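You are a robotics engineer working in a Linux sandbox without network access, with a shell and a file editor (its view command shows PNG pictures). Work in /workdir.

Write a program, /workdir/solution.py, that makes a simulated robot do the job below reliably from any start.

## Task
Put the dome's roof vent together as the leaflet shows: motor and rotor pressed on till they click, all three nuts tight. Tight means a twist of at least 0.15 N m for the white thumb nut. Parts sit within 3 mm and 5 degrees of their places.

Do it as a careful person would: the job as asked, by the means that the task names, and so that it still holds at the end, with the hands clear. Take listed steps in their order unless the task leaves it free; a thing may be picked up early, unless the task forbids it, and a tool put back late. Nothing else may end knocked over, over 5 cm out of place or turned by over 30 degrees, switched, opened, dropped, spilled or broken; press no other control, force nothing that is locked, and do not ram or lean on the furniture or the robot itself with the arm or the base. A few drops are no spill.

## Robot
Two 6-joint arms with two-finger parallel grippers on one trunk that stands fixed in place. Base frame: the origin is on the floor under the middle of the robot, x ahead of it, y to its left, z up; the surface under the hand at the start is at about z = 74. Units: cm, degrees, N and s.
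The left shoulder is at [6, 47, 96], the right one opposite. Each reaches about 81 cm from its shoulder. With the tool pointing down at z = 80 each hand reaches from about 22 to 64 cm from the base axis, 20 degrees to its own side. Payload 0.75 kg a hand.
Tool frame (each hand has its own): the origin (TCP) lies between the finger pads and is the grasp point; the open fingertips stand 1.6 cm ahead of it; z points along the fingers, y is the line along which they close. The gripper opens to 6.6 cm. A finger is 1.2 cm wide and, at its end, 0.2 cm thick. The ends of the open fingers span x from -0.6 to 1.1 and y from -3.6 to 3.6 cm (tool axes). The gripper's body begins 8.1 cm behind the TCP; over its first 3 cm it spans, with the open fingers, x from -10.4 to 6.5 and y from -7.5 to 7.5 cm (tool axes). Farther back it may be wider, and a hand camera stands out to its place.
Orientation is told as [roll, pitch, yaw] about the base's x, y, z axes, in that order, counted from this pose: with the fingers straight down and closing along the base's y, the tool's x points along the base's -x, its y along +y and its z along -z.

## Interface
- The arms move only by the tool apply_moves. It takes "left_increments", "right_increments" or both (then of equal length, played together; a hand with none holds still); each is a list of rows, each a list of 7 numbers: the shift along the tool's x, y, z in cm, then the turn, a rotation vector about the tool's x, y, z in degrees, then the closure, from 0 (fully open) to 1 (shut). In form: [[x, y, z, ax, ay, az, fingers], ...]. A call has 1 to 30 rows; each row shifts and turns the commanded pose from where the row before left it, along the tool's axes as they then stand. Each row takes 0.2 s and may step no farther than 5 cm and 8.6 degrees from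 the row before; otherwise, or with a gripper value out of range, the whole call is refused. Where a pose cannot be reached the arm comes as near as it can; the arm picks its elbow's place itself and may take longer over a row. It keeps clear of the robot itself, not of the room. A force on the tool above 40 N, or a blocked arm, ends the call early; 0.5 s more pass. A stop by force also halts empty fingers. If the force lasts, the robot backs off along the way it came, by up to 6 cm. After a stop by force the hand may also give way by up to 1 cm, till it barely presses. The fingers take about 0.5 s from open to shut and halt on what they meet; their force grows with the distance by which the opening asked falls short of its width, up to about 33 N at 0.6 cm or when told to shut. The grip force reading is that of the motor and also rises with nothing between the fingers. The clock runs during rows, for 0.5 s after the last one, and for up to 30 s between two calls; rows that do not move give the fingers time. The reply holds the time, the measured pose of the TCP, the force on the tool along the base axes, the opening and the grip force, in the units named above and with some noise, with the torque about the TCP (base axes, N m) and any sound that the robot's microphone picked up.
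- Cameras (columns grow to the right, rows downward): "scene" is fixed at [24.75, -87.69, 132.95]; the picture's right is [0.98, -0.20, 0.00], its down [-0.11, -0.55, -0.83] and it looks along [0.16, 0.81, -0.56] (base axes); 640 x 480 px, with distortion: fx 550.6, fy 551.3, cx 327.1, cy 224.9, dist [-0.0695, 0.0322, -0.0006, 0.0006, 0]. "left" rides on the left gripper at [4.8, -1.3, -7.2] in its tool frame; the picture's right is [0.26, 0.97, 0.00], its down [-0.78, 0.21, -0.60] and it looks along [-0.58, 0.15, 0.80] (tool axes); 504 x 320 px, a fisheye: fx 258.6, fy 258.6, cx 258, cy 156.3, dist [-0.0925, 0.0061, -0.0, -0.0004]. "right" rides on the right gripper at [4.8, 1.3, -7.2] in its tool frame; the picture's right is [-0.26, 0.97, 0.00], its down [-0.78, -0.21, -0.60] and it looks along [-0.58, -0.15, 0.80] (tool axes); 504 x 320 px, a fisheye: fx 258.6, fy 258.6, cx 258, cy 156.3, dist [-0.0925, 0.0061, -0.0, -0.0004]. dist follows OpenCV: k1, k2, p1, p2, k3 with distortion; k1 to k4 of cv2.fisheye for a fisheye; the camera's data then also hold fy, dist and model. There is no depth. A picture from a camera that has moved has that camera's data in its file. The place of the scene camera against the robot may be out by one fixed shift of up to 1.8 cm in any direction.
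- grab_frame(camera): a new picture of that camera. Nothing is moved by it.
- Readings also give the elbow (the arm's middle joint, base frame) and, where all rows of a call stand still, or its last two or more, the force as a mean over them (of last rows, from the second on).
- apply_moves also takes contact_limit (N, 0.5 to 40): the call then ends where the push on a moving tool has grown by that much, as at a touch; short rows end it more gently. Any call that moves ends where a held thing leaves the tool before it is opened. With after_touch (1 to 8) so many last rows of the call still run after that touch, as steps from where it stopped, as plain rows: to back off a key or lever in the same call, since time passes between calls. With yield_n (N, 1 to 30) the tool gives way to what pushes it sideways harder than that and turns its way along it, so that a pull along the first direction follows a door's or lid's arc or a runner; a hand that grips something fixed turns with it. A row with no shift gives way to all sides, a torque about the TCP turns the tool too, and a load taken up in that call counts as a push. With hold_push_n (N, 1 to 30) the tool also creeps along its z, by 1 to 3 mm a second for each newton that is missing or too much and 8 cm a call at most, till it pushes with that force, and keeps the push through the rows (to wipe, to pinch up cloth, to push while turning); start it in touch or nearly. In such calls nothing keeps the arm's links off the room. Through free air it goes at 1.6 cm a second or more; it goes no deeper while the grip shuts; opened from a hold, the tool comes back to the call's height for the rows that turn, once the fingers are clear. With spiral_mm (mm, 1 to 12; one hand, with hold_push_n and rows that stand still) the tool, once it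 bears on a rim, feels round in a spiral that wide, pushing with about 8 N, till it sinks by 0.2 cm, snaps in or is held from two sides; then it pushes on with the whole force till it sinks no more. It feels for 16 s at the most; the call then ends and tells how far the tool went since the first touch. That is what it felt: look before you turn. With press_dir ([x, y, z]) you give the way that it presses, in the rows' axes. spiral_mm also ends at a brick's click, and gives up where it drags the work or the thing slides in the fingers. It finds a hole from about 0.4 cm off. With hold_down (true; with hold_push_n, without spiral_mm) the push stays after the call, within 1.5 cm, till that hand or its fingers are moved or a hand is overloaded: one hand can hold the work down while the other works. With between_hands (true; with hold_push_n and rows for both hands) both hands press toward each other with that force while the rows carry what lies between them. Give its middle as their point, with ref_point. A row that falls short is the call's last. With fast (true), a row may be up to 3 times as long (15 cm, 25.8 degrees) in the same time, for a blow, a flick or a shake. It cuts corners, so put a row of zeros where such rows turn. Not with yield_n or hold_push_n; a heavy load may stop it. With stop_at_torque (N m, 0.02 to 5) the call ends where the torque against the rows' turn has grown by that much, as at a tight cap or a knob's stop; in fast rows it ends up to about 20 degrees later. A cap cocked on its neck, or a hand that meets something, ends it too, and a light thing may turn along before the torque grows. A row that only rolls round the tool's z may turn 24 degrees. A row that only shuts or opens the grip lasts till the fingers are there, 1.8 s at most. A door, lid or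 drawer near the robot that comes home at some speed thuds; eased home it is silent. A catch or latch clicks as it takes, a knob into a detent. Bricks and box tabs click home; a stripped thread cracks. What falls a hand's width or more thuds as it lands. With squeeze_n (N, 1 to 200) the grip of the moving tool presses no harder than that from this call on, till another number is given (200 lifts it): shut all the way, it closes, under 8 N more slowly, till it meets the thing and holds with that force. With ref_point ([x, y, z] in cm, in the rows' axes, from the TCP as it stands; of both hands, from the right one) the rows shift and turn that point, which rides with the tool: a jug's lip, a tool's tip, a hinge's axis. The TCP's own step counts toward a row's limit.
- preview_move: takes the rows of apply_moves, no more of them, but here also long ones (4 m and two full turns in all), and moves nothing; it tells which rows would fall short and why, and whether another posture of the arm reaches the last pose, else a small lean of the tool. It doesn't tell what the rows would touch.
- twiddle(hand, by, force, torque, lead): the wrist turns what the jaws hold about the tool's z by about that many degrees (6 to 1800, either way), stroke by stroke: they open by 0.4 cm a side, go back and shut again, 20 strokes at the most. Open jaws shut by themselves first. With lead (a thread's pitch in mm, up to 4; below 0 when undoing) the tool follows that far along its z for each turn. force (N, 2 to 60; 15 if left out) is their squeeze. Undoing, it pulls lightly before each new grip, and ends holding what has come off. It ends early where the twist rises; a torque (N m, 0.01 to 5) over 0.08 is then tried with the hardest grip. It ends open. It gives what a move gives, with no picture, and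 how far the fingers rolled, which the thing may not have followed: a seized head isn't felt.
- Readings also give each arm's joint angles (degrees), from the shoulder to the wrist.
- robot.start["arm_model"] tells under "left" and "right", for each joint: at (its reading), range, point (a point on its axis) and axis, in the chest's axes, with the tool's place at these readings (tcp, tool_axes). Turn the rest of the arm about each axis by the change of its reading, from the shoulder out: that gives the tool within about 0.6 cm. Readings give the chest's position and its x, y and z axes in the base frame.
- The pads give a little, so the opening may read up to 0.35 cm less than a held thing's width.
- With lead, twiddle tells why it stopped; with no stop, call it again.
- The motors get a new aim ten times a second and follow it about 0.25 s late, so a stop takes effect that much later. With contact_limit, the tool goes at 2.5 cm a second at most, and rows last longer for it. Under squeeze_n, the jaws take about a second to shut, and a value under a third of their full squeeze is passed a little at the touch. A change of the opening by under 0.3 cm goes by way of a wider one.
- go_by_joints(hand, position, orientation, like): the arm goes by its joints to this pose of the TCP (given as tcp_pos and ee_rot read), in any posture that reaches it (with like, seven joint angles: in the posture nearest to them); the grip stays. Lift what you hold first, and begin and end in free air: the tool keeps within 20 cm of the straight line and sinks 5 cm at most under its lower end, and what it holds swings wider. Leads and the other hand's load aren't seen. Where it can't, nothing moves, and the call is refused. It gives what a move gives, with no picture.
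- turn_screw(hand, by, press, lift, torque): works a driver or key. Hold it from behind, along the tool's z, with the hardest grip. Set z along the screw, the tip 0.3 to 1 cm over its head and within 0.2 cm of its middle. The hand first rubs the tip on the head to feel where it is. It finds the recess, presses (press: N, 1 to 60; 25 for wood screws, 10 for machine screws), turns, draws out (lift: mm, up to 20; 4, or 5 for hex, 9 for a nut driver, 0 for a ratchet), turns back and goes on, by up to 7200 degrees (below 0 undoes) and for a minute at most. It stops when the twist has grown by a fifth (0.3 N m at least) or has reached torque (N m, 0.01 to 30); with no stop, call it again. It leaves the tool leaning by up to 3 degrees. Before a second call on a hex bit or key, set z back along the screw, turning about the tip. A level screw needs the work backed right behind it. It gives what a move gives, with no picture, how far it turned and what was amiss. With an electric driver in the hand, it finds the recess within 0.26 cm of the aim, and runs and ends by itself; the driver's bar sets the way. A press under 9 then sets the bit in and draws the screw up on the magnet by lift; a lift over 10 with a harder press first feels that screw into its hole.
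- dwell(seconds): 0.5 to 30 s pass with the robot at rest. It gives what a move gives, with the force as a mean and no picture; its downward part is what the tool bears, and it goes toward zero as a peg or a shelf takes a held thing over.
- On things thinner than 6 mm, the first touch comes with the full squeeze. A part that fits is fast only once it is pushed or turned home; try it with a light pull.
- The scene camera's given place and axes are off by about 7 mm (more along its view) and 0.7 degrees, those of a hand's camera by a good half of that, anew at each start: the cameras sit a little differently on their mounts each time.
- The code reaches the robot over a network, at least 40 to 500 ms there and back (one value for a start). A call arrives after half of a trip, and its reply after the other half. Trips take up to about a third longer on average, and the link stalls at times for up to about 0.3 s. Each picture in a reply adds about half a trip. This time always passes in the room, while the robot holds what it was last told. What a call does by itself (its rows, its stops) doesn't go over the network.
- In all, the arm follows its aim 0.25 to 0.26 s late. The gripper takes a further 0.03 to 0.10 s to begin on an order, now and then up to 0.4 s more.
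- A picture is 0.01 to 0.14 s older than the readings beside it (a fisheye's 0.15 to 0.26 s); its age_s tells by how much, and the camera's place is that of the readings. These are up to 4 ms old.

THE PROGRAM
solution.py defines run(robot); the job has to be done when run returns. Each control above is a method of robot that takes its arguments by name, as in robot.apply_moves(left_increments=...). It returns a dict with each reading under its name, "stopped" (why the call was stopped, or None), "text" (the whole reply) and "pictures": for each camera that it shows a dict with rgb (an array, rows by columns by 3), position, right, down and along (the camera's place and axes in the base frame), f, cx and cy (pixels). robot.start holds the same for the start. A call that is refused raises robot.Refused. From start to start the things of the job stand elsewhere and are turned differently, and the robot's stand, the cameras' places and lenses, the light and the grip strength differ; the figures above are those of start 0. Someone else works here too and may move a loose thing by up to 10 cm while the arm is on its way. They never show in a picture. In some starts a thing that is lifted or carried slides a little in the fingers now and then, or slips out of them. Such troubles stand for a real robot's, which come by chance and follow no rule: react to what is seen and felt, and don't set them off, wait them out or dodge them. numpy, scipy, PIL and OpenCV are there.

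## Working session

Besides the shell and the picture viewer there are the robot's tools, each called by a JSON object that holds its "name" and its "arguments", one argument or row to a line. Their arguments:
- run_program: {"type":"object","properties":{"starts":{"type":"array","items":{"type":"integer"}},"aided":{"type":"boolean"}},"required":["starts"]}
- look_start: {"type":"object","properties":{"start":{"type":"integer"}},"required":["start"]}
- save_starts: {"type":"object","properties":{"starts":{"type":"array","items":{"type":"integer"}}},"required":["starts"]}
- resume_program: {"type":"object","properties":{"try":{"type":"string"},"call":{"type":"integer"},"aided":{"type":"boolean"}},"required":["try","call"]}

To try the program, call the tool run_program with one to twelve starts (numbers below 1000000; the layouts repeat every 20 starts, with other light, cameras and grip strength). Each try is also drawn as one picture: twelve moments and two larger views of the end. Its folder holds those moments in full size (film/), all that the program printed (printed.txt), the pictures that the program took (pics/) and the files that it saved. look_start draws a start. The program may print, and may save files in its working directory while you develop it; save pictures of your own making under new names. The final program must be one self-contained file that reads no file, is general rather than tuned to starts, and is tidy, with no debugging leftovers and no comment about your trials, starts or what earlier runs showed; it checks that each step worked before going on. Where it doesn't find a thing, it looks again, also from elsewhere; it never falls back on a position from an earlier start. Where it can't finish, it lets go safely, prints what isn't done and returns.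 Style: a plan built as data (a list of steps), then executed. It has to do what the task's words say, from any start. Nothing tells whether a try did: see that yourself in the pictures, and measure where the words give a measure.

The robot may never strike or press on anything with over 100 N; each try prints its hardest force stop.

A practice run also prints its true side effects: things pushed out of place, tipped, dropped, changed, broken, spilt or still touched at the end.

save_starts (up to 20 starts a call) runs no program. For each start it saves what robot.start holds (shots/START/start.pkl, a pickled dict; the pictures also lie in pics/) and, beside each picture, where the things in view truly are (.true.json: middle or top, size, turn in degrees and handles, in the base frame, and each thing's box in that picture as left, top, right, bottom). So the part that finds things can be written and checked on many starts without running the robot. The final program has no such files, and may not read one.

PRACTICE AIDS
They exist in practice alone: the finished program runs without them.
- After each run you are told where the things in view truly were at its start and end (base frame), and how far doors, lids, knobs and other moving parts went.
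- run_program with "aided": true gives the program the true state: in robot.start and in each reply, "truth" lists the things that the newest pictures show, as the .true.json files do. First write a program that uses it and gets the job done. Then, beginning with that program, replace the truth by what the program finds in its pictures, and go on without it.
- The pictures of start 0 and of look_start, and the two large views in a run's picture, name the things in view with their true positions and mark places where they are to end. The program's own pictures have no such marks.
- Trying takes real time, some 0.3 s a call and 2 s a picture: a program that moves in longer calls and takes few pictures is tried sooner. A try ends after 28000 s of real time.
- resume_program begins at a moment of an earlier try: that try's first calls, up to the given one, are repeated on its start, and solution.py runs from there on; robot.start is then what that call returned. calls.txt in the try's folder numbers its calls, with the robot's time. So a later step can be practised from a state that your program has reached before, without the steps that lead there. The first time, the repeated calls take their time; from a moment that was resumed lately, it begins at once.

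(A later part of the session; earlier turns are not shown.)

```bash
cd /workdir && cat src/f_job.py
```

```text
# ---------------------------------------------------------------- the job

VIEWS = {  # where each hand looks over the bench from: x, y, height above it, yaw
    "right": [(29, -22, 26, 15), (28, -6, 23, 30), (28, -36, 22, 15), (40, -30, 24, 15), (40, -10, 22, 30),
              (26, -14, 16, 40), (32, -1, 18, 60), (36, -22, 16, -10)],
    "left": [(28, 8, 24, -15), (40, 12, 20, -20)],
}
RESTS = {"right": (30, -36, 24, 20), "left": (27, 28, 23, -45)}
WORKING_REACH = {"right": 55.5, "left": 77.0}  # from a shoulder to the middle of the vent
THREAD_PITCH, THREAD_TURNS, STROKE = 0.1, 6, 330
# Twists on a nut in N m as read, which takes in the wrist's friction and lies well above what the nut keeps.
SLACK, FIRM, TIGHT = 0.13, 0.24, 0.42


def station(x, y, height, yaw):
    return pose([x, y, TABLE + height], hand_axes(yaw))


def pinch(part, place, yaw, tilt):
    """The tool's pose for gripping a part that lies at place; yaw and tilt count as if the part stood upright."""
    middle = pose(turn([0, 0, yaw]) @ part.hold, hand_axes(yaw, tilt))
    return pose(place[:3, 3], swing(UP, place[:3, 2])) @ middle @ pose(0.5 * (abs(tilt) < 90) * UP) @ FROM_TIPS


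def drawn_back(tool, distance):
    return tool @ pose(-distance * UP)


class Job:
    """What is known of the bench, and the moves that put the vent together on it.

    `vent` is the shape of what has been built, `site` its pose and `home` the pose in which it was built;
    `loose` lists the parts that lie about, each with its pose, `spots` all places where one has been seen
    and `tried` those where the hand went for a fallen one. `brought` is the kind of part that is being fitted;
    `mishap` tells that it may have been left on the vent or beside it.
    `turned` tells for each stud how far its nut has been turned, and `tight` which ones are done.
    """

    def __init__(self, robot):
        self.right = Hand(robot, "right", [])
        self.left = Hand(robot, "left", self.right.pair)
        self.vent, self.site, self.site_from_left = HOUSING.shape, None, None
        self.wanted, self.loose, self.spots, self.tried = [HOOD, SCREEN, ROTOR, MOTOR, NUT], [], [], []
        self.brought, self.turned, self.tight = None, {}, []
        self.home, self.pressing, self.mishap = None, None, False

    @property
    def topped(self):
        return HOOD not in self.wanted

    # getting about

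    def crowding(self, points, margin, but=None):
        """How deep points lie under the tops of the things that stand within margin of them."""
        depth = 0.0
        for part, place in self.loose + [(HOUSING, self.site)] * (self.site is not None):
            near = norm(points[:, :2] - place[:2, 3]) < part.radius + margin
            if near.any() and (but is None or apart(place, but) > part.radius):
                depth = max(depth, place[2, 3] + part.height + margin - points[near, 2].min())
        return depth

    def travel(self, hand, target):
        """Takes a hand to a pose, over whatever stands on the way."""
        path, bulk = [hand.tool] + between(hand.tool, target, 2.8, 7), hand.bulk(max(hand.width, hand.opening))
        lacks = [max(self.crowding(points, 2.0), TABLE + 4.5 - points[:, 2].min()) for points in (apply(tool, bulk) for tool in path)]
        order = np.arange(len(path))
        lifts = np.max(lacks - 2.0 * np.abs(order - order[:, None]), 1)
        hand.move(*[shifted(tool, lift * UP) for tool, lift in zip(path, lifts)], target)
        if hand.adrift:
            hand.anchor()

    def rest(self, hand):
        if apart(hand.tool, station(*RESTS[hand.side])) > 3:
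            self.travel(hand, station(*RESTS[hand.side]))

    def make_room_for(self, hand):
        self.rest(self.left if hand is self.right else self.right)

    # looking for things

    def views(self, hands):
        """Pictures of the bench from one place after another."""
        for hand in hands:
            for view in VIEWS[hand.side]:
                yield self.look_from(hand, station(*view))

    def look_from(self, hand, tool):
        """A picture taken with the open hand at a pose, or as far above it as things make necessary."""
        self.make_room_for(hand)
        hand.opening = FULL_WIDTH
        self.travel(hand, shifted(tool, self.crowding(apply(tool, hand.bulk(FULL_WIDTH)), 1.0) * UP))
        return hand.look()

    def notice(self, picture):
        """Notes where a picture shows loose parts."""
        for part in self.wanted:
            for place in (upright(fit.place) for fit in sightings(picture, part)):
                if apart(place, self.site) > HOUSING.radius and self.vacant(part, place):
                    self.forget(part, place)
                    self.loose.append((part, place))
                    self.spots += [place] * all(apart(place, spot) > 2 for spot in self.spots)

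    def vacant(self, part, place):
        """Whether what looks like a part at a place can be one, and not a piece of a larger part or a nut that is done."""
        others = [(kind, where) for kind, where in self.loose if kind.radius > part.radius + 2]
        others += [(NUT, self.nut_place(stud)) for stud in self.tight]
        return all(apart(place, where) > kind.radius for kind, where in others)

    def forget(self, part, place):
        self.loose = [(kind, where) for kind, where in self.loose
                      if kind is not part or (part is NUT and apart(where, place) > 2.5)]

    def find_vent(self):
        """Finds the housing, with what is on it, and looks at it from close above, unless a large part hides it."""
        before, vent = self.site, replace(HOUSING, shape=WITH_HOOD if self.topped else self.vent)
        if before is not None and self.overlook():
            return
        for picture in self.views([self.right]):
            spots = [spot - HOOD.seat * UP for spot in hints(picture, HOOD, HOOD.seat, 2)] if self.topped else []
            for fit in sightings(picture, vent, spots):
                self.site = self.numbered(upright(fit.place))
                if self.overlook():
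                    return
                self.site = before
        if self.brought not in (SCREEN, HOOD):
            raise Trouble("the housing was not found")

    def numbered(self, site):
        """A pose of the housing, turned by thirds so that each stud keeps its number; at first 0 is the one in front."""
        change = bearing(site[:3, 0]) - (self.front(site) if self.site is None else bearing(self.site[:3, 0]))
        return site @ pose(rotation=turn([0, 0, wrap(change, 120) - change]))

    def front(self, site):
        """The direction, from the vent's middle, that lies towards the right arm and away from the left."""
        return (self.left.facing(site) + self.right.facing(site) - 180) / 2

    def fit_vent(self, sight, spread, reach, pivot=np.zeros(3)):
        """Fits the vent near where it stood; with the hood on, it may have swung about a pivot."""
        fit = track(sight, upright(self.site), spread, reach)
        if self.topped and (fit.score < 0.78 or fit.share("hole") < 0.55):
            swings = (pose(pivot, turn([0, 0, angle])) @ pose(-pivot) for angle in range(-45, 46, 5))
            fit = best(track(sight, upright(self.site) @ swung, spread, reach) for swung in swings)
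        return fit

    def above_vent(self):
        yaw = self.right.facing(self.site)
        above = (pose(self.site[:3, 3] + 16 * UP - back * heading(yaw), hand_axes(yaw)) for back in range(4, 30))
        return next(filter(self.right.reaches, above))

    def overlook(self):
        """Measures the vent from above and levels the right hand on it; tells whether it was there."""
        sight = Sight(self.look_from(self.right, self.above_vent()), self.vent)
        fit = self.fit_vent(sight, [2, 2, 1, 3, 3, 4], 40)
        if fit.score > HOUSING.least:
            self.site = self.right.level(Fit([sight], fit.place, [2, 2, 1, 3, 3, 4]).place)
        return fit.score > HOUSING.least

    def sight_of(self, part, picture):
        return Sight(picture, part.shape, covers=[(self.vent, self.site)])

    def by_vent(self, part, place):
        return apart(place, self.site) < HOUSING.radius + part.radius + 1.5

    def seek(self, part):
        """Places at which a part of this kind may lie, the surest first; looks round as more are asked for."""
        def known():
            while places := [place for kind, place in self.loose if kind is part]:
                yield min(places, key=lambda place: norm(place[:3, 3] - self.right.arm.shoulder))

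        def strays():
            sight = self.sight_of(part, self.look_from(self.right, self.above_vent()))
            return [place for place in leads([sight], part, part.ledges) if self.by_vent(part, place) and self.vacant(part, place)][:3]

        def tries(place):
            return sum(apart(place, other) < 1.5 for other in self.tried)
        sights = []
        if part is not NUT or not self.mishap:
            yield from known()
        if self.mishap:
            yield from (place for place in strays() if not tries(place))
            yield from known()
        for picture in self.views([self.right, self.left]):
            sights.append(self.sight_of(part, picture))
            self.notice(picture)
            yield from known()
        yield from sorted(strays() + [place for place in leads(sights, part, [0]) if self.vacant(part, place)][:4], key=tries)

    def survey(self):
        self.find_vent()
        for picture in self.views([self.right]):
            self.notice(picture)
            if len(self.loose) >= len(self.wanted) + len(STUDS) - 1:
                break

    # picking up and putting down

    def opening_for(self, part, place):
        return min(part.opening, part.width + 1.4) if self.by_vent(part, place) else part.opening

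    def grazing(self, tool, width):
        """How near the open fingers come to the vent as they go in to a pose, from 0 (well clear) to 5 (they hit it)."""
        fingers = np.concatenate([filled(corners, 7) for corners in finger_hulls(width)])
        points = np.concatenate([apply(inverse(self.site) @ drawn_back(tool, back), fingers) for back in (0, 2.5, 5)])
        points = points[(norm(points[:, :2]) < HOUSING.radius + 1) & (points[:, 2] < HOUSING.height + 1)]
        return sum(self.vent.touches(points, margin).any() for margin in (-0.3, 0.0, 0.15, 0.3, 0.5))

    def approach(self, hand, part, place):
        """The cost and the tool's pose of a hand's best way to grip a part."""
        width, facing, ways = self.opening_for(part, place), hand.facing(place), [(np.inf, None)]
        for yaw in facing + np.arange(0, 360, 15):
            for tilt in sorted(range(-160, 161, 2), key=abs):
                tool = pinch(part, place, yaw, tilt)
                aside = abs(wrap(bearing(tool[:3, 1]) - 90 - facing))
                clearance = apply(tool, GRIPPER_BODY)[:, 2].min() - (tool @ inverse(FROM_TIPS))[2, 3]
                if aside > 100 or clearance < 1.6 or not hand.manages(tool):
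                    continue
                crowding = sum(min(self.crowding(apply(tool, hand.bulk(width)), margin, place), 1) for margin in (-0.8, 0, 0.6))
                grazing = self.grazing(tool, width)
                if grazing < 5:
                    ways.append((abs(tilt) + 0.05 * aside + 100 * abs(tool[2, 1]) + 10 * crowding + 5 * grazing ** 2, tool))
                if not grazing:
                    break
        return min(ways, key=lambda way: way[0])

    def fetch(self, part):
        """Gets a part into the right hand; one that lies too far off, or on its side, is first stood up nearer."""
        places = self.seek(part)
        for _ in range(16):
            place = next(places, None)
            hand = place is not None and self.take(part, place)
            if hand is self.right and abs(hand.tilt) < part.most_tilt + 3:
                self.brought, self.mishap = part, False
                return
            if hand:
                places = chain([self.put_down(hand)], self.seek(part))
        raise Trouble(f"no {part.name} was found")

    def take(self, part, place):
        """Grips a part that was seen at a place; gives the hand that holds it, or None if it was not to be had."""
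        standing = pose(part.middle(place) - part.height / 2 * UP)
        ways = [(*self.approach(self.right, part, standing), self.right)]
        if ways[0][1] is None or lean_of(ways[0][1]) < 179 - part.most_tilt:
            ways.append((*self.approach(self.left, part, standing), self.left))
        _, tool, hand = min(ways, key=lambda way: way[0])
        self.forget(part, place)
        if tool is None:
            return None
        above = shifted(tool, turn([0, 0, bearing(tool[:3, 1]) - 90]) @ [-2, -part.hold[1], 6])
        place = self.inspect(hand, above, part, place)
        tool = None if place is None else self.approach(hand, part, steadied(place))[1]
        if tool is None:
            return None
        self.close_in(hand, part, place, inverse(steadied(place)) @ tool)
        return hand

    def inspect(self, hand, above, part, place):
        """Looks closely at a part that was seen at a place, from three sides if it may have fallen; gives its pose or None."""
        above = shifted(above, part.radius * np.sin(np.radians(lean_of(place))) * UP)
        picture = self.look_from(hand, above)
        if not self.by_vent(part, place) and lean_of(place) < 5:
            for fit in sightings(picture, part, near=[place[:3, 3]]):
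                if apart(fit.place, place) < 3:
                    return fit.place
            self.notice(picture)
            return None
        if hand is self.right:
            with suppress(Trouble):
                self.see_vent(picture, (part, place))
        self.tried.append(place)
        sides = [above @ pose(rotation=turn([0, 0, roll - hand.joints[5]])) for roll in (-75, 75, 0)]
        return lying([self.sight_of(part, self.look_from(hand, side)) for side in sides], part, part.middle(place))

    def close_in(self, hand, part, place, grip):
        """Brings the tool, by sight, to the pose grip in the frame of a part, and shuts the fingers on it."""
        spread = part.spread(0.6, 0.5 if lean_of(place) < 5 else 4)
        hand.opening = self.opening_for(part, place)
        self.travel(hand, drawn_back(steadied(place) @ grip, 5 if self.by_vent(part, place) else 2.2))
        for back, within in ((2.2, 0.25), (0, 0.1), (0, 0.1)):
            hand.settle(drawn_back(steadied(place) @ grip, back), within, 1.5 * within)
            fit = track(self.sight_of(part, hand.look()), place, spread, 16, tries=5)
            if fit.score < 0.8 * part.least or apart(fit.place, place) > 1:
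                raise Trouble(f"the {part.name} was lost from sight as the hand came down")
            place = fit.place
            miss = hand.miss(steadied(place) @ grip)
            if norm(miss[:2]) < 0.2 and abs(miss[2]) < 0.25:
                break
< truncated lines 287-467 >
...      seats = spun(self.site @ pose(part.seat * UP), part.period)
        fit = best(Fit([sight], seat, [0.02, 0.02, 0.1, 0.3, 0.3, 10 if part.period else 0.1], (4, 3, 2, 2)) for seat in seats)
        least = 0.4 if part is MOTOR else 0.5
        if fit.score < least:
            fit = recognise(sight, apply(self.site, part.entry * UP), part.period)
        there = fit.score > least and (part is not MOTOR or shows_shaft(sight, fit.place))
        return inverse(self.site) @ fit.place if there else None

    def is_seated(self, part):
        """Whether a part has clicked into its seat or is seen in it; one that is only near it counts as loose."""
        if part.snaps and self.right.clicks > 0:
            return True
        sits = self.sits(part)
        if sits is None:
            return False
        self.forget(part, self.site)
        if norm(sits[:2, 3]) < 0.3 and lean_of(sits) < 4 and abs(sits[2, 3] - part.seat) < 0.35:
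            return True
        self.loose.append((part, self.site @ sits))
        return False

    def push(self):
        """Sets the held part down in its seat; one that snaps in is pressed harder till it clicks."""
        hand = self.right
        self.touch_down(hand)
        for force in (8, 12, 15):
            if hand.load.snaps and hand.clicks <= 0:
                hand.bear(force)

    def comes_along(self):
        """Pulls lightly on the held part; tells whether the housing rose with it."""
        hand, part = self.right, self.right.load
        hand.bear(0)
        hand.settle(shifted(hand.tool, 1.2 * UP), 0.6, 0.25)
        picture = hand.look()
        held = self.check_load(hand, picture)
        sight = Sight(picture, self.vent, covers=[(part.cover, held)])
        hanging = pose(apply(held, -part.seat * UP), self.site[:3, :3])
        fit = best(track(sight, place, [1, 1, 1, 3, 3, 4], 24, tries=3) for place in (self.site, hanging))
        if fit.score < 0.42:
            raise Trouble("the housing was not seen during the pull")
        return (inverse(fit.place) @ held)[2, 3] < part.seat + 0.4

    def press_home(self, part):
        """Takes a fresh grip on a part in its seat and presses it in; where no click is heard, tries it with a pull."""
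        hand, yaw = self.right, self.between_studs()

        def seat():
            return upright(self.site @ pose(part.seat * UP))
        hand.opening = self.opening_for(part, seat())
        for lift in (3, 0.2):
            self.see_vent(hand.look(), (part, seat()))
            hand.settle(shifted(pinch(part, seat(), yaw, 0), lift * UP), 0.1)
        self.clasp(part, seat())
        self.push()
        if hand.clicks <= 0:
            hand.clicks = int(self.comes_along())
            if not hand.clicks:
                self.insert(np.zeros(3), yaw, 0.25)
            self.push()
        self.let_go(hand, 5)
        if hand.clicks <= 0:
            raise Trouble(f"the {part.name} did not click")

    def set_on(self, part):
        """Brings a part to the middle of the vent, pushes it into place and lets go."""
        hand = self.right
        hand.clicks = 0
        self.draw_nearer()
        self.fetch(part)
        yaw = hand.facing(self.site) + 25 if part is HOOD else self.between_studs()
        self.travel(hand, self.over(np.zeros(3), STUD_TOP + 2, yaw))
        if part is HOOD:
            self.stand_by()
        self.insert(np.zeros(3), yaw, 0.25 if part is MOTOR else 0.6)
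        self.push()
        self.let_go(hand, 5)
        if not self.is_seated(part):
            raise Trouble(f"the {part.name} was not seen in its seat")

    def mount(self, part, built):
        """Puts a part on the middle of the vent, unless an earlier attempt has left it there, and makes it fast."""
        if not (self.brought is part and self.is_seated(part)):
            self.set_on(part)
        if part.snaps and self.right.clicks <= 0:
            self.press_home(part)
        self.vent, self.home, self.brought = built, self.site, None
        self.wanted.remove(part)

    # nuts

    def stroke_start(self, stud):
        """The hand's yaw over a stud from which the wrist can roll farthest clockwise."""
        return self.right.facing(self.site @ pose(STUDS[stud])) + STROKE / 2

    def nut_place(self, stud):
        """Where the nut on a stud should be after the turns it has had."""
        height = NUT.seat + THREAD_PITCH * max(THREAD_TURNS - self.turned[stud] / 360, 0)
        return upright(self.site @ pose(STUDS[stud] + height * UP))

    def see_nut(self, stud):
        """Measures the vent; gives the pose, in its frame, of the nut on this stud, or None."""
        picture = self.right.look()
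        self.see_vent(picture, (NUT, self.nut_place(stud)), pivot=STUDS[stud])
        fit = track(Sight(picture, NUT.shape), self.nut_place(stud), [0.03, 0.03, 0.3, 1, 1, 0.1], 4)
        return inverse(self.site) @ fit.place if fit.score > 0.4 else None

    def find_nut(self, stud):
        """Brings the empty hand over a stud; gives the pose, in the vent's frame, of the nut on it, or None."""
        hand = self.right
        hand.opening = NUT.opening
        self.travel(hand, shifted(pinch(NUT, self.nut_place(stud), self.stroke_start(stud) - STROKE / 2, 0), 3 * UP))
        return self.see_nut(stud)

    def start_nut(self, stud):
        """Sets a nut on a stud, unless one is there, and gives it its first turn; ends with a fresh grip on it."""
        hand = self.right
        self.present(stud)
        if stud not in self.turned or self.find_nut(stud) is None:
            self.fetch(NUT)
            self.travel(hand, self.over(STUDS[stud], STUD_TOP + 3, self.stroke_start(stud) - STROKE / 2))
            hand.roll(-STROKE / 2 - hand.joints[5])
            self.turned[stud] = 0
            self.insert(STUDS[stud], self.stroke_start(stud), 0.28)
            self.stroke(stud)
        self.grip_nut(stud)

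    def hold_down(self, stud):
        """Holds the vent to the bench with the left fingertips, across the hood from a stud and clear of the right hand."""
        hand = self.left
        if self.pressing is not None:
            if hand.command is not self.pressing:
                hand.send(between(hand.command, self.pressing, 0.5, 2)[:-1] + [self.pressing])
            return
        if self.sits(HOOD) is None:
            raise Trouble("the vent was not seen from the side")
        across = unit(self.site[:3, :3] @ STUDS[stud])
        spot = self.site_from_left[:3, 3] - 5.7 * heading(bearing(across)) + (NUT.seat + 0.7) * UP
        yaws = np.linspace(bearing(across), bearing(spot - hand.arm.shoulder), 20)
        tool = min((pose(spot, hand_axes(yaw, 64)) @ FROM_TIPS for yaw in yaws), key=lambda tool: max(hand.overreach(tool), -1))
        if not hand.reaches(tool):
            raise Trouble("the vent stands out of the left hand's reach")
        hand.opening = 0
        self.travel(hand, shifted(tool, 4 * UP))
        hand.settle(shifted(tool, 1.2 * UP), 0.4, 0.4)
        wrist = pose(-WRIST_LENGTH * UP)
        for nod in range(3, 13, 2):
            target = tool @ wrist @ pose(rotation=turn([0, nod, 0])) @ inverse(wrist)
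            hand.move(target, step=0.4, free=False)
            if hand.miss(target)[2] < -1.5:
                self.pressing = hand.command
                return
        raise Trouble("the left fingertips did not come to rest on the hood")

    def lift_off(self):
        """Takes the left fingertips off the hood."""
        if self.pressing is not None:
            self.pressing = None
            self.left.move(shifted(self.left.tool, 4 * UP), step=1)

    def clasp(self, part, place):
        """Shuts the right hand on a part that sits on the vent."""
        hand = self.right
        hand.grip(0)
        if abs(hand.width - part.width) > 0.3:
            raise Trouble(f"the fingers did not close on the {part.name}")
        hand.load, hand.grasp, hand.caught = part, inverse(hand.tool) @ place, True
        hand.grasp[1, 3] = 0

    def grip_nut(self, stud):
        """Takes a fresh grip on the nut on a stud, with the wrist rolled back; gives the height at which the nut was seen."""
        hand = self.right
        if hand.load:
            hand.bear(0)
            hand.grip(NUT.opening)
        elif apart(hand.tool, self.nut_place(stud)) > 2:
            self.find_nut(stud)
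        hand.roll(-STROKE / 2 - hand.joints[5])
        for _ in range(4):
            nut = self.see_nut(stud)
            if nut is None:
                raise Trouble("the nut was not seen on its stud")
            target = pinch(NUT, self.nut_place(stud), self.stroke_start(stud), 0)
            far = norm(hand.miss(target)[:3]) > 0.7
            hand.settle(target, 0.15, 0.2)
            if not far:
                break
        self.clasp(NUT, self.nut_place(stud))
        return nut[2, 3]

    def stroke(self, stud):
        """Turns the held nut as far as the wrist goes, slowly near the thread's end; tells whether it ran freely."""
        hand, first, turns = self.right, self.right.joints[5], self.turned[stud] / 360
        hand.bear(2 if 0.5 < turns < THREAD_TURNS + 1 else 7)
        free = hand.roll(STROKE / 2 - first, 23.5 if turns < THREAD_TURNS - 1.2 else 10, stop_at_torque=FIRM)
        self.turned[stud] += hand.joints[5] - first
        return free and hand.twist < SLACK

    def wring(self, stud):
        """Turns the held nut on slowly, as far as one grip keeps its hold; gives the highest twist that it stood."""
        hand, twists = self.right, [0.0]
        hand.bear(4)
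        while len(twists) <= 4 and twists[-1] < TIGHT:
            hand.roll(14, 1.5)
            self.turned[stud] += 14
            twists.append(hand.twist)
        return max(twists)

    def tighten(self, stud):
        """Screws a nut down till it has stood a firm twist in three grips, or in two if one reached the full measure."""
        if not self.right.load:
            self.start_nut(stud)
        free, proofs, heights = True, 0, []
        for _ in range(THREAD_TURNS + 12):
            if self.pressing is not None or not free or self.turned[stud] / 360 > THREAD_TURNS - 1.6:
                self.hold_down(stud)
            twist = 0.0 if free else self.wring(stud)
            proofs += (twist > FIRM) + (twist > TIGHT)
            free = twist < SLACK and self.stroke(stud)
            heights.append(self.grip_nut(stud))
            if proofs >= 3 and min(heights[-3:]) < NUT.seat + 0.25:
                self.tight.append(stud)
                self.vent, self.brought = self.vent.carrying(NUT.shape, STUDS[stud] + NUT.seat * UP), None
                return
            self.present(stud, 2)
            if not self.right.load:
                self.grip_nut(stud)
        raise Trouble("the nut did not come tight on the hood")

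    def present(self, stud, leeway=1.5):
        """Turns a stud to the front, where the right hand works on it while the left holds the vent."""
        self.place_vent(self.front(self.home) - bearing(STUDS[stud]), leeway)

    def restore(self):
        self.place_vent(bearing(self.home[:3, 0]), 0.7)

    def place_vent(self, yaw, leeway):
        """Turns and slides the vent by the hood's knob till it stands at home with this yaw."""
        hand = self.right

        def knob(lift):
            place = upright(self.site @ pose((HOOD.seat + lift) * UP))
            return pinch(HOOD, place, hand.facing(place) - spin / 2, 0)
        for _ in range(4):
            spin = wrap(yaw - bearing(self.site[:3, 0]))
            if abs(spin) < 20 * leeway and apart(self.site, self.home) < 1.5 + leeway:
                return
            self.lift_off()
            if hand.load:
                self.let_go(hand, 3)
            self.make_room_for(hand)
            self.draw_nearer()
            hand.roll(spin / 2 - hand.joints[5])
            hand.opening = FULL_WIDTH
            self.travel(hand, knob(3))
            for lift in (2, 0):
                self.see_vent(hand.look())
                hand.settle(knob(lift), 0.2, 0.2)
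            self.clasp(HOOD, self.site @ pose(HOOD.seat * UP))
            hand.bear(0)
            hand.roll(-spin, 8)
            if apart(self.site, self.home) > 1.2:
                hand.move(shifted(hand.tool, gap(self.home, self.site)[:3] * [1, 1, 0]), step=0.4, free=False)
            self.site = upright(hand.tool @ hand.grasp) @ pose(-HOOD.seat * UP)
            self.let_go(hand, 4)
            self.find_vent()
        raise Trouble("the vent did not turn with the hand")

    # when things go wrong

    def recover(self):
        """Leaves both hands empty and above everything; a load that does not come along freely is let go of."""
        self.mishap = self.by_vent(HOOD, self.right.tool) and (self.right.caught or not self.right.load)
        self.lift_off()
        for hand in (self.left, self.right):
            if hand.load and not hand.caught:
                hand.caught = True
                hand.move(shifted(hand.tool, 3 * UP), step=0.5)
            elif hand.load or hand.tool[2, 3] < TABLE + 12:
                self.let_go(hand, 5)
        for hand in (self.left, self.right):
            if abs(hand.joints[5]) > 90:
                self.make_room_for(hand)
                hand.roll(-hand.joints[5])
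            if hand.load:
                self.make_room_for(hand)
                self.put_down(hand)

    def withdraw(self):
        self.recover()
        self.rest(self.left)
        self.rest(self.right)


PLAN = [
    ("find the housing and the parts", Job.survey, ()),
    ("press the motor into its cup till it clicks", Job.mount, (MOTOR, WITH_MOTOR)),
    ("press the rotor onto the shaft till it clicks", Job.mount, (ROTOR, WITH_ROTOR)),
    ("set the screen on its ledge", Job.mount, (SCREEN, WITH_SCREEN)),
    ("set the hood on the studs", Job.mount, (HOOD, WITH_HOOD)),
    ("start the first nut", Job.start_nut, (0,)),
    ("tighten the first nut", Job.tighten, (0,)),
    ("start the second nut", Job.start_nut, (1,)),
    ("tighten the second nut", Job.tighten, (1,)),
    ("start the third nut", Job.start_nut, (2,)),
    ("tighten the third nut", Job.tighten, (2,)),
    ("turn the vent back to how it stood", Job.restore, ()),
    ("take the hands clear", Job.withdraw, ()),
]
ATTEMPTS = 6


def carry_out(job, name, action, arguments):
    """Tries a step until it has worked; tells whether it did."""
    for attempt in range(ATTEMPTS):
        try:
            if attempt:
                job.recover()
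                job.find_vent()
            action(job, *arguments)
            return True
        except Trouble as trouble:
            print(f"{name}: {trouble}")
    return False


def run(robot):
    job = Job(robot)
    for index, step in enumerate(PLAN):
        if not carry_out(job, *step):
            print("Not done: " + "; ".join(name for name, _, _ in PLAN[index:]))
            carry_out(job, *PLAN[-1])
            return
    print("The vent is put together.")
```

```bash
cd /workdir && sed -n 285,470p src/f_job.py
```

```text
            if norm(miss[:2]) < 0.2 and abs(miss[2]) < 0.25:
                break
        hand.grip(0)
        if abs(hand.width - part.width) > min(0.35, 0.6 * part.width):
            raise Trouble(f"the fingers did not close on the {part.name}")
        hand.load, hand.grasp = part, inverse(hand.tool) @ place
        self.check_load(hand, hand.look())
        if self.topped and self.by_vent(part, place):
            hand.move(drawn_back(hand.tool, 4), step=1)

    def check_load(self, hand, picture):
        """Measures how the part sits in the fingers now; gives its pose."""
        part, sight = hand.load, Sight(picture, hand.load.shape, covers=[(HOUSING.shape, self.site)])
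        fit = Fit([sight], hand.tool @ hand.grasp, part.spread(0.15, 1), (4, 3, 2, 2))
        slid = track(sight, hand.tool @ hand.grasp, part.spread(0.6, 6), 24, (10, 7, 5, 3, 2, 2), 12 if part is SCREEN else 1)
        if slid.score > fit.score + 0.08 and (slid.score > 0.6 or fit.score < 0.4):
            fit = slid
        if fit.score < 0.4:
            raise Trouble(f"the {part.name} was not seen to sit well in the fingers")
        hand.grasp = inverse(hand.tool) @ fit.place
        return fit.place

    def holding_at(self, hand, position, yaw):
        """The tool's pose, turned to yaw, in which its load stands upright at a position."""
        axes = hand.grasp[:3, :3].T
        return pose(position, turn([0, 0, yaw + 90 - bearing(axes[:, 1])])) @ inverse(hand.grasp)

    def put_down(self, hand):
        """Stands the held part, as upright as the hand can, on a free spot that the right hand reaches well; gives its pose."""
        part, bulk = hand.load, hand.bulk(hand.load.opening)
        lean = hand.tilt - np.clip(hand.tilt, *TILTS)

        def way(place, aside):
            tool = self.holding_at(hand, np.zeros(3), hand.facing(place) + aside)
            tool = pose(place[:3, 3] + part.radius * abs(np.sin(np.radians(lean))) * UP, turn(lean * tool[:3, 1])) @ tool
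            again = shifted(pinch(part, place, self.right.facing(place), part.most_tilt), 2 * heading(self.right.facing(place)))
            crowding = sum(min(self.crowding(apply(tool, bulk), margin), 1) for margin in (-0.8, 0, 1, 2))
            return 100 * (not self.right.reaches(again)) + 50 * crowding + 0.3 * abs(aside) + apart(place, hand.tool), tool
        spots = [spot[:2, 3] for spot in self.spots]
        places = [pose([*(one + share * (other - one)), TABLE]) for one in spots for other in spots for share in (0.25, 0.5)]
        ways = sorted((way(place, aside) for place in places for aside in (0, -40, 40, -80, 80)), key=lambda way: way[0])
        tool = next((tool for _, tool in ways if hand.manages(tool)), ways[0][1])
        self.travel(hand, shifted(tool, 2 * UP))
        hand.settle(shifted(tool, 1.0 * UP), 0.3, 0.3)
        self.touch_down(hand)
        place = hand.tool @ hand.grasp
        self.let_go(hand, 5)
        self.loose.append((part, place if abs(lean) > 35 else upright(place)))
        return self.loose[-1][1]

    def touch_down(self, hand):
        """Lowers a hand until something bears it."""
        for _ in range(8):
            before = hand.tool[2, 3]
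            hand.bear(7)
            if before - hand.tool[2, 3] < 0.15:
                return

    def let_go(self, hand, lift):
        """Opens the fingers a little where they are, and draws them off."""
        hand.bear(0)
        hand.grip(min(hand.width + 1.4, FULL_WIDTH))
        hand.move(shifted(hand.tool, 2 * UP), shifted(hand.tool, lift * UP), step=1.5)

    def draw_nearer(self):
        """Slides the vent by its nearest stud if it stands too far from an arm to be worked on."""
        hand = self.right

        def at(stud):
            place = upright(self.site @ pose(stud + (NUT.seat - 0.35) * UP))
            return pinch(NUT, place, hand.facing(place), 0)
        for _ in range(3):
            way = np.zeros(3)
            for arm in hand.pair * 3:
                out = (self.site[:3, 3] + way - arm.arm.shoulder) * [1, 1, 0]
                way -= max(norm(out) - WORKING_REACH[arm.side], 0) * unit(out)
            if norm(way) < 2:
                return
            near = min(STUDS, key=lambda stud: hand.overreach(at(stud)))
            self.make_room_for(hand)
            hand.opening = NUT.opening
            self.travel(hand, shifted(at(near), 3 * UP))
            self.see_vent(hand.look())
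            hand.settle(at(near), 0.15)
            hand.grip(0)
            hand.move(shifted(hand.tool, way + 0.15 * UP), step=0.3, free=False)
            self.let_go(hand, 5)
            self.site = shifted(self.site, way)
            self.find_vent()
        raise Trouble("the housing stands out of reach")

    # fitting

    def see_vent(self, picture, *hiding, pivot=np.zeros(3)):
        """Measures the vent in a picture of the right camera; hiding gives parts, with their poses, that cover some of it."""
        sight = Sight(picture, self.vent, covers=[(part.cover, place) for part, place in hiding])
        fit = self.fit_vent(sight, [1, 1, 0.5, 1, 1, 4], 24, pivot)
        if fit.score < (0.62 if self.topped else 0.42):
            raise Trouble("the housing was not seen where it had stood")
        self.site = self.right.level(fit.place)
        picture.camera = self.right.tool @ self.right.mount

    def gauge(self):
        """Looks at the held part and the vent together; gives the part's pose in the vent's frame."""
        hand = self.right
        picture = hand.look()
        held = self.check_load(hand, picture)
        if hand.load is HOOD:
            sits = self.side_view(inverse(self.site) @ held)
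            if sits is None:
                raise Trouble("the hood and the housing were not both seen from the side")
            self.site = held @ inverse(sits)
        else:
            self.see_vent(picture, (hand.load, held))
        return inverse(self.site) @ hand.tool @ hand.grasp

    def stand_by(self):
        """Brings the left camera to where it sees under the hood, which hides the studs from the right one."""
        hand, yaw = self.left, self.left.facing(self.site)
        beside = (pose(self.site[:3, 3] + 10 * UP - back * heading(yaw - 10), hand_axes(yaw - 15, 25)) for back in range(15, 40))
        target = next(filter(hand.reaches, beside))
        if apart(hand.tool, target) > 3:
            hand.opening, self.site_from_left = FULL_WIDTH, upright(self.site)
            self.travel(hand, target)

    def side_view(self, guess):
        """The hood's pose in the vent's frame as the left camera sees it."""
        picture, spread, reaches = self.left.look(), [1.5, 1.5, 1.5, 3, 3, 6], (10, 7, 5, 3, 2, 2)
        hood = track(Sight(picture, HOOD.shape), self.site_from_left @ guess, spread, 40, reaches, 24)
        below = Sight(picture, WITH_SCREEN, covers=[(HOOD.shape, hood.place)])
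        vent = best(track(below, start, spread, 24, tries=4) for start in (self.site_from_left, hood.place @ inverse(guess)))
        if hood.score < HOOD.least or vent.score < 0.5:
            return None
        self.site_from_left = self.left.level(vent.place)
        return inverse(vent.place) @ hood.place

    def over(self, spot, z, yaw):
        """The right tool's pose that has its load at height z over a spot of the vent, the hand turned to about yaw."""
        hand = self.right
        tool = self.holding_at(hand, apply(self.site, spot + z * UP), yaw)
        if hand.load is HOOD:
            thirds = round(bearing((inverse(self.site) @ tool @ hand.grasp)[:3, 0]) / 120)
            return self.site @ pose(z * UP, turn([0, 0, 120 * thirds])) @ inverse(hand.grasp)
        if hand.load is NUT:
            return pose(apply(self.site, spot + z * UP), hand_axes(yaw)) @ pose(-hand.grasp[:3, 3])
        return tool

    def insert(self, spot, yaw, depth):
        """Lowers the held part till it is in by depth; where it lands on an edge, lifts it and aims anew."""
        hand, part = self.right, self.right.load
        self.gauge()
        hand.settle(self.over(spot, part.entry + 1.2, yaw), 0.2, 0.3)
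        for attempt in range(8):
            aim = spot + 0.05 * np.sqrt(max(attempt - 1, 0)) * heading(137 * attempt)
            for within in (0.1, 0.1, 0.14):
                miss = self.gauge()[:3, 3] - aim - (part.entry + 0.4) * UP
                if norm(miss[:2]) < within and abs(miss[2]) < 0.25:
                    break
                hand.settle(self.over(aim, part.entry + 0.4, yaw), 0.07)
            target = self.over(aim, part.entry - depth - 0.25, yaw)
            hand.trim(target, hand.miss(target)[2], free=False)
            sits = self.gauge()
            if sits[2, 3] < part.entry - 0.5 * depth and norm(sits[:2, 3] - spot[:2]) < 0.25:
                hand.caught = True
                return
            hand.move(self.over(spot, part.entry + 1.0, yaw), step=1)
        raise Trouble(f"the {part.name} did not go in")

    def between_studs(self):
        """The right hand's yaw at which its fingers open between the studs."""
        facing = self.right.facing(self.site)
        return facing + wrap(bearing(self.site[:3, 0]) + 30 - facing, 120)

    def sits(self, part):
        """Looks for a part on the middle of the vent; gives its pose in the vent's frame, or None."""
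        if part is HOOD:
            self.stand_by()
            return self.side_view(pose(HOOD.seat * UP))
        yaw = self.between_studs()
        picture = self.look_from(self.right, pose(self.site[:3, 3] + 12 * UP - 1.5 * heading(yaw), hand_axes(yaw)))
        self.see_vent(picture, (part, self.site @ pose(part.seat * UP)))
        sight = Sight(picture, part.shape, covers=[(HOUSING.shape, self.site)])
        seats = spun(self.site @ pose(part.seat * UP), part.period)
        fit = best(Fit([sight], seat, [0.02, 0.02, 0.1, 0.3, 0.3, 10 if part.period else 0.1], (4, 3, 2, 2)) for seat in seats)
        least = 0.4 if part is MOTOR else 0.5
        if fit.score < least:
```

```bash
cd /workdir && cat src/e_hand.py
```

```text
# ---------------------------------------------------------------- the hands

FULL_WIDTH = 6.6
FINGER_TIP = 1.6
FROM_TIPS = pose([-0.37, 0, -FINGER_TIP])  # the tool as seen from the middle of the fingertips
WRIST_LENGTH = 20.0
ARM_REACH = 58.0
TILTS = (-35, 50)  # between which the gripper's body stays above its fingertips
STIFFNESS = 15.0  # N for each cm by which the tool is told to go below what it rests on
USUAL_LAG = np.array([[-0.2, -1.7, -0.45, -0.3, -0.35, -0.3], [0.2, 0.2, 0.55, 0.3, 0.3, 0.3]])
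FINGER_HULLS = [  # x, distance outward from the pad, z
    [(-0.12, 0, 1.6), (0.86, 0, 1.6), (0.86, 0.22, 1.6), (-1.3, 0.32, -1.7), (1.51, 0.32, -1.7), (1.51, 1.65, -1.7)],
    [(-1.3, 0.32, -1.7), (1.51, 0.32, -1.7), (1.51, 1.65, -1.7), (-2.3, 0.6, -4.4), (2.05, 0.6, -4.4), (2.05, 2.8, -4.4)],
    [(-2.3, 0.6, -4.4), (2.5, 0.65, -4.4), (2.52, 2.8, -4.25), (3.0, 0.7, -5.3), (3.0, 2.9, -5.3),
     (-2.9, 0.6, -7.0), (2.0, 0.6, -7.5), (2.0, 4.0, -7.0), (-2.9, 4.0, -7.0)],
]
GRIPPER_BODY = [(x, y, -8.1) for x in (-10.4, -6, 6.5) for y in (-2.5, 2.5)] + [(x, y, -8.1) for x in (-3, 3) for y in (-7.5, 7.5)]


class Trouble(Exception):
    """Something did not go as it should have."""


def fingers_shape(width):
    shape = Shape()
    for side in (1, -1):
        back_root, back_tip, tip_back, tip_front, front_tip, front_root = (
            (x, side * (width / 2 + y), z) for x, y, z in (
                (-2.2, 0.57, -4.17), (-0.18, 0.012, 1.43), (0.1, 0, FINGER_TIP), (0.7, 0, FINGER_TIP),
                (0.89, 0.29, 1.43), (1.505, 1.64, -1.67)))
        shape.line(back_root, back_tip, side, 16).line(tip_back, tip_front, side, 6).line(front_tip, front_root, side, 16)
    return shape


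def finger_hulls(width):
    """The corners, in the tool's frame, of the convex pieces of both fingers."""
    return [(np.array(hull) + [0, width / 2, 0]) * [1, side, 1] for hull in FINGER_HULLS for side in (1, -1)]


def filled(corners, count):
    """Points along all lines between some corners."""
    return (corners + np.linspace(0, 1, count)[:, None, None, None] * (corners[:, None] - corners)).reshape(-1, 3)


class Arm:
    """The kinematics of one arm."""

    def __init__(self, model, chest):
        self.live = [index for index, (low, high) in enumerate(model["range"]) if high > low]
        self.rest = np.array(model["at"])[self.live]
        self.points = apply(chest, np.array(model["point"])[self.live])
        self.axes = unit(np.array(model["axis"])[self.live] @ chest[:3, :3].T)
        self.home = chest @ pose(model["tcp"], Rotation.from_matrix(np.array(model["tool_axes"]).T).as_matrix())
        self.shoulder = self.points[1]

    def forward(self, joints):
        """The tool's pose and its change per degree of each joint."""
        frame, axes, points = np.eye(4), [], []
        rotations = Rotation.from_rotvec(self.axes * np.radians(joints - self.rest)[:, None]).as_matrix()
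        for axis, point, rotation in zip(self.axes, self.points, rotations):
            axes.append(frame[:3, :3] @ axis)
            points.append(apply(frame, point))
            frame = frame @ pose(point - rotation @ point, rotation)
        frame = frame @ self.home
        return frame, np.hstack([np.radians(np.cross(axes, frame[:3, 3] - np.array(points))), axes]).T

    def solve(self, target, joints):
        for _ in range(60):
            frame, jacobian = self.forward(joints)
            step = np.linalg.solve(jacobian.T @ jacobian + 1e-5 * np.eye(6), jacobian.T @ gap(target, frame))
            joints = joints + step * min(1, 10 / max(np.abs(step).max(), 1e-9))
            if np.abs(step).max() < 1e-3:
                break
        return joints


class Hand:
    """One arm with its gripper and camera.

    Its joints truly stand at their readings plus `bias`, and friction leaves each behind its
    command by `lag[0]` when it turns one way and by `lag[1]` the other way. Both are learnt on the go.
    `load` is the part in its fingers and `grasp` the pose of that part in the tool's frame;
    `caught` tells that the load is held by something else as well, and `adrift` that the commanded
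    pose is known only roughly, as it is after a stop. `pair` lists both hands.
    """

    def __init__(self, robot, side, pair):
        start = robot.start
        self.robot, self.side, self.pair = robot, side, pair
        pair.append(self)
        self.arm = Arm(start["arm_model"][side], pose(start["chest position"], np.array(start["chest axes"]).T))
        self.bias, self.bias_spread = np.zeros(6), np.diag([0.5, 1.0, 1.0, 2.0, 2.0, 0.5]) ** 2
        self.lag, self.adrift = USUAL_LAG, False
        self.load, self.grasp, self.caught, self.clicks = None, np.eye(4), False, 0
        self.read(start)
        self.command = self.arm.forward(self.joints)[0]
        self.opening = self.width
        picture = Picture(start["pictures"][side])
        self.mount = self.given_mount = inverse(self.command) @ picture.camera
        self.calibrated = self.calibrate(picture)

    def read(self, reply):
        """Notes the readings of a reply."""
        axes = Rotation.from_euler("xyz", reply[self.side + "_ee_rot"], degrees=True).as_matrix() @ FINGERS_DOWN
        self.angles = list(reply[self.side + "_joint angles"])
        self.joints = self.arm.solve(pose(reply[self.side + "_tcp_pos"], axes), np.array(self.angles)[self.arm.live])
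        self.width = reply[self.side + "_width"]
        self.force = np.array(reply[self.side + "_ft_force"])
        self.twist = -float(np.array(reply[self.side + "_torque"]) @ axes[:, 2])

    @property
    def tool(self):
        return self.arm.forward(self.joints + self.bias)[0]

    @property
    def tilt(self):
        """By how much the fingers are raised when their load stands upright."""
        return bearing(-self.grasp[[2, 0], 2])

    def facing(self, place):
        """The direction in which the arm points when it reaches for a place."""
        return bearing(place[:3, 3] - self.arm.shoulder)

    def overreach(self, tool):
        """By how much a pose, or one a little above it, lies beyond the arm's easy reach."""
        wrist = apply(tool, [0, 0, -WRIST_LENGTH]) - self.arm.shoulder
        return max(norm(wrist) - ARM_REACH, norm(wrist + 6 * UP) - ARM_REACH, 16 - norm(wrist))

    def reaches(self, tool):
        return self.overreach(tool) < 0

    def manages(self, tool):
        """Whether the arm gets to a pose with its wrist well bent and clear of its stops."""
        if not self.reaches(tool):
            return False
        forearm, wrist, roll = self.arm.solve(tool, self.arm.rest)[3:]
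        return abs(forearm) < 80 and 20 < wrist < 118 and abs(roll) < 130

    def bulk(self, width):
        """Points, in the tool's frame, that bound the gripper and its load from below."""
        points = [GRIPPER_BODY, *finger_hulls(width)]
        if self.load:
            points.append(apply(self.grasp, [self.load.radius * heading(angle) for angle in range(0, 360, 20)]))
        return np.concatenate(points)

    # seeing

    def look(self):
        """A new picture from the hand's camera, with the fingers masked."""
        picture = Picture(self.call("grab_frame", camera=self.side)["pictures"][self.side])
        self.joints = self.arm.solve(picture.camera @ inverse(self.given_mount), self.joints)
        if not self.calibrated and not self.load:
            self.calibrated = self.calibrate(picture)
        picture.camera = self.tool @ self.mount
        self.mask_fingers(picture)
        return picture

    def mask_fingers(self, picture):
        mask = np.zeros_like(picture.usable)
        for corners in finger_hulls(self.width):
            pixels = picture.project(apply(inverse(self.mount), filled(corners, 5)))
            cv2.fillConvexPoly(mask, cv2.convexHull(np.round(pixels).astype(np.int32)), 1)
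        picture.usable[cv2.dilate(mask, np.ones((7, 7), np.uint8)) > 0] = 0

    def calibrate(self, picture):
        """Finds how the camera sits on its mount from the outlines of the empty fingers."""
        sight = Sight(picture, fingers_shape(self.width), self.mount)
        starts = [sweep(sight, pose(depth * self.mount[:3, 2]), 24) for depth in np.arange(-1.2, 1.3, 0.3)]
        fits = [Fit([sight], start, [0.4, 0.4, 0.4, 0.3, 0.3, 0.3], expected=np.eye(4))
                for _, start in sorted(starts, key=lambda found: -found[0])[:3]]
        best = max(fits, key=lambda fit: fit.score)
        if best.score > 0.75:
            self.mount = inverse(best.place) @ self.mount
        return best.score > 0.75

    def level(self, place):
        """Corrects the bias so that a thing seen at place stands flat on the table; gives its new pose."""
        tool, jacobian = self.arm.forward(self.joints + self.bias)
        jacobian[:3] += np.radians(np.cross(jacobian[3:].T, place[:3, 3] - tool[:3, 3])).T
        miss = np.append(TABLE - place[2, 3], gap(upright(place), place)[3:5])
        slopes, spread = jacobian[2:5], self.bias_spread + np.diag([0, 0.1, 0.15, 0.4, 0.4, 0]) ** 2
        gain = spread @ slopes.T @ np.linalg.inv(slopes @ spread @ slopes.T + np.diag([0.1, 0.3, 0.3]) ** 2)
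        self.bias, self.bias_spread = self.bias + gain @ miss, spread - gain @ slopes @ spread
        return self.tool @ inverse(tool) @ place

    # moving

    def call(self, control, **arguments):
        """Runs one of the robot's controls and notes what it read and heard; a stop relaxes both arms."""
        reply = getattr(self.robot, control)(**arguments)
        heard = str(reply.get("heard"))
        self.clicks += ("snap" in heard or "click" in heard) - ("pop" in heard)
        for hand in self.pair:
            if hand.side + "_tcp_pos" in reply:
                hand.read(reply)
            if reply.get("stopped"):
                hand.command, hand.adrift = hand.arm.forward(hand.joints)[0], True
        return reply

    def anchor(self):
        """Gives the arm its commanded pose outright, so that this is known exactly again."""
        position = self.command[:3, 3].tolist()
        orientation = Rotation.from_matrix(self.command[:3, :3] @ FINGERS_DOWN).as_euler("xyz", degrees=True).tolist()
        with suppress(self.robot.Refused):
            reply = self.call("go_by_joints", hand=self.side, position=position, orientation=orientation, like=self.angles)
            self.adrift = bool(reply["stopped"])

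    def play(self, steps, **options):
        """Plays steps of the tool as rows; gives the reason if they were cut short."""
        closure = float(np.clip(1 - self.opening / FULL_WIDTH, 0, 1))
        rows = [np.round([*step[:3, 3], *turn_of(step), closure], 5).tolist() for step in steps]
        for first in range(0, len(rows), 30):
            try:
                reply = self.call("apply_moves", **{self.side + "_increments": rows[first:first + 30]}, **options)
            except self.robot.Refused as refusal:
                reply = {"stopped": str(refusal)}
            reason = reply["stopped"] or next((key for key in reply if "out of reach" in key), None)
            if reason:
                self.command, self.adrift = self.arm.forward(self.joints)[0], True
                return reason
        return None

    def send(self, commands, **options):
        """Takes the commanded pose through a list of poses."""
        steps = [inverse(before) @ after for before, after in zip([self.command] + commands, commands)]
        self.command = commands[-1]
        reason = self.play(steps, **options)
        if self.load and (self.width < 0.4 * self.load.width or "left the tool" in str(reason)):
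            lost, self.load = self.load, None
            raise Trouble(f"the {lost.name} left the fingers")
        if "left the tool" in str(reason):
            self.send(between(self.command, commands[0], 4.8, 8.4) + commands[1:])
        elif reason:
            raise Trouble(f"the {self.side} hand was stopped ({reason})")

    def follow(self, path, free=True):
        """Takes the joints along a path, commanding each ahead of its friction."""
        commands = [self.command]
        for before, after in zip([self.joints] + path, path):
            forward = np.clip((after - before) * len(path) / 0.1 + 0.5, 0, 1)
            command = self.arm.forward(after + self.lag[0] + forward * (self.lag[1] - self.lag[0]))[0]
            commands += between(commands[-1], command, 4.8, 8.4)
        self.send(commands[1:])
        if free and self.force[2] > 22:
            raise Trouble(f"the {self.side} hand came down on something")
        if free:
            short = np.clip(path[-1] - self.joints, -1, 1)
            learnt = self.lag + short * (0.1 + 0.2 * np.array([1 - forward, forward]))
            self.lag = np.sort(np.clip(learnt, USUAL_LAG - 1.5, USUAL_LAG + 1.5), 0)

    def move(self, *targets, step=3.5, free=True):
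        """Goes in straight lines through the targets, at step cm a row."""
        frames, path = [self.tool], [self.joints]
        for target in targets:
            frames += between(frames[-1], target, step, 7.5)
        for frame in frames[1:]:
            path.append(self.arm.solve(frame, path[-1] + self.bias) - self.bias)
        self.follow(path[1:], free)

    def miss(self, target):
        """How far the tool is from a pose, as the shift and turn of its load."""
        point = pose(self.grasp[:3, 3] if self.load else FINGER_TIP * UP)
        return gap(target @ point, self.tool @ point)

    def trim(self, target, rise=0.0, free=True):
        """Takes up a small sideways miss with the wrist, which sticks less, while the arm only rises or sinks."""
        joints = self.arm.solve(shifted(self.tool, rise * UP), self.joints + self.bias)
        weights = np.array([1, 1, 0.1])
        slopes, miss = self.arm.forward(joints)[1][[0, 1, 5], 3:] * weights[:, None], self.miss(target)[[0, 1, 5]] * weights
        wrist = np.append(np.zeros(3), np.linalg.solve(slopes.T @ slopes + 0.002 * np.eye(3), 0.9 * slopes.T @ miss))
        self.follow(list(np.linspace(self.joints, joints - self.bias, int(abs(rise) / 0.2) + 2)[1:] + wrist), free)

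    def settle(self, target, within, height=0.15):
        """Goes to a pose, and again until the readings agree with it."""
        for _ in range(6):
            miss = self.miss(target)
            if abs(miss[2]) > height or norm(miss[:2]) > max(0.3, within) or norm(miss[3:]) > 1.2:
                self.move(target, step=1.5)
            elif norm(miss[:2]) > within:
                self.trim(target)
            else:
                return

    def bear(self, force):
        """Pushes down with about this force."""
        self.move(shifted(self.tool, -force / STIFFNESS * UP), step=0.25, free=False)

    def roll(self, angle, rate=23.5, **options):
        """Rolls the tool about the axis of its load, or its own; tells whether it got all the way."""
        pivot = np.append(self.grasp[:2, 3], 0) if self.load else np.zeros(3)
        count = int(abs(angle) / min(rate, max(13 / max(norm(pivot), 0.1), 8.4))) + 1
        self.command = self.command @ pose(pivot, turn([0, 0, angle])) @ pose(-pivot)
        return not self.play([pose(rotation=turn([0, 0, angle / count]))] * count, ref_point=pivot.tolist(), **options)

    def grip(self, width):
        """Opens or shuts the fingers to a width."""
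        self.opening, self.load, self.caught = width, None, False
        self.send([self.command])
```

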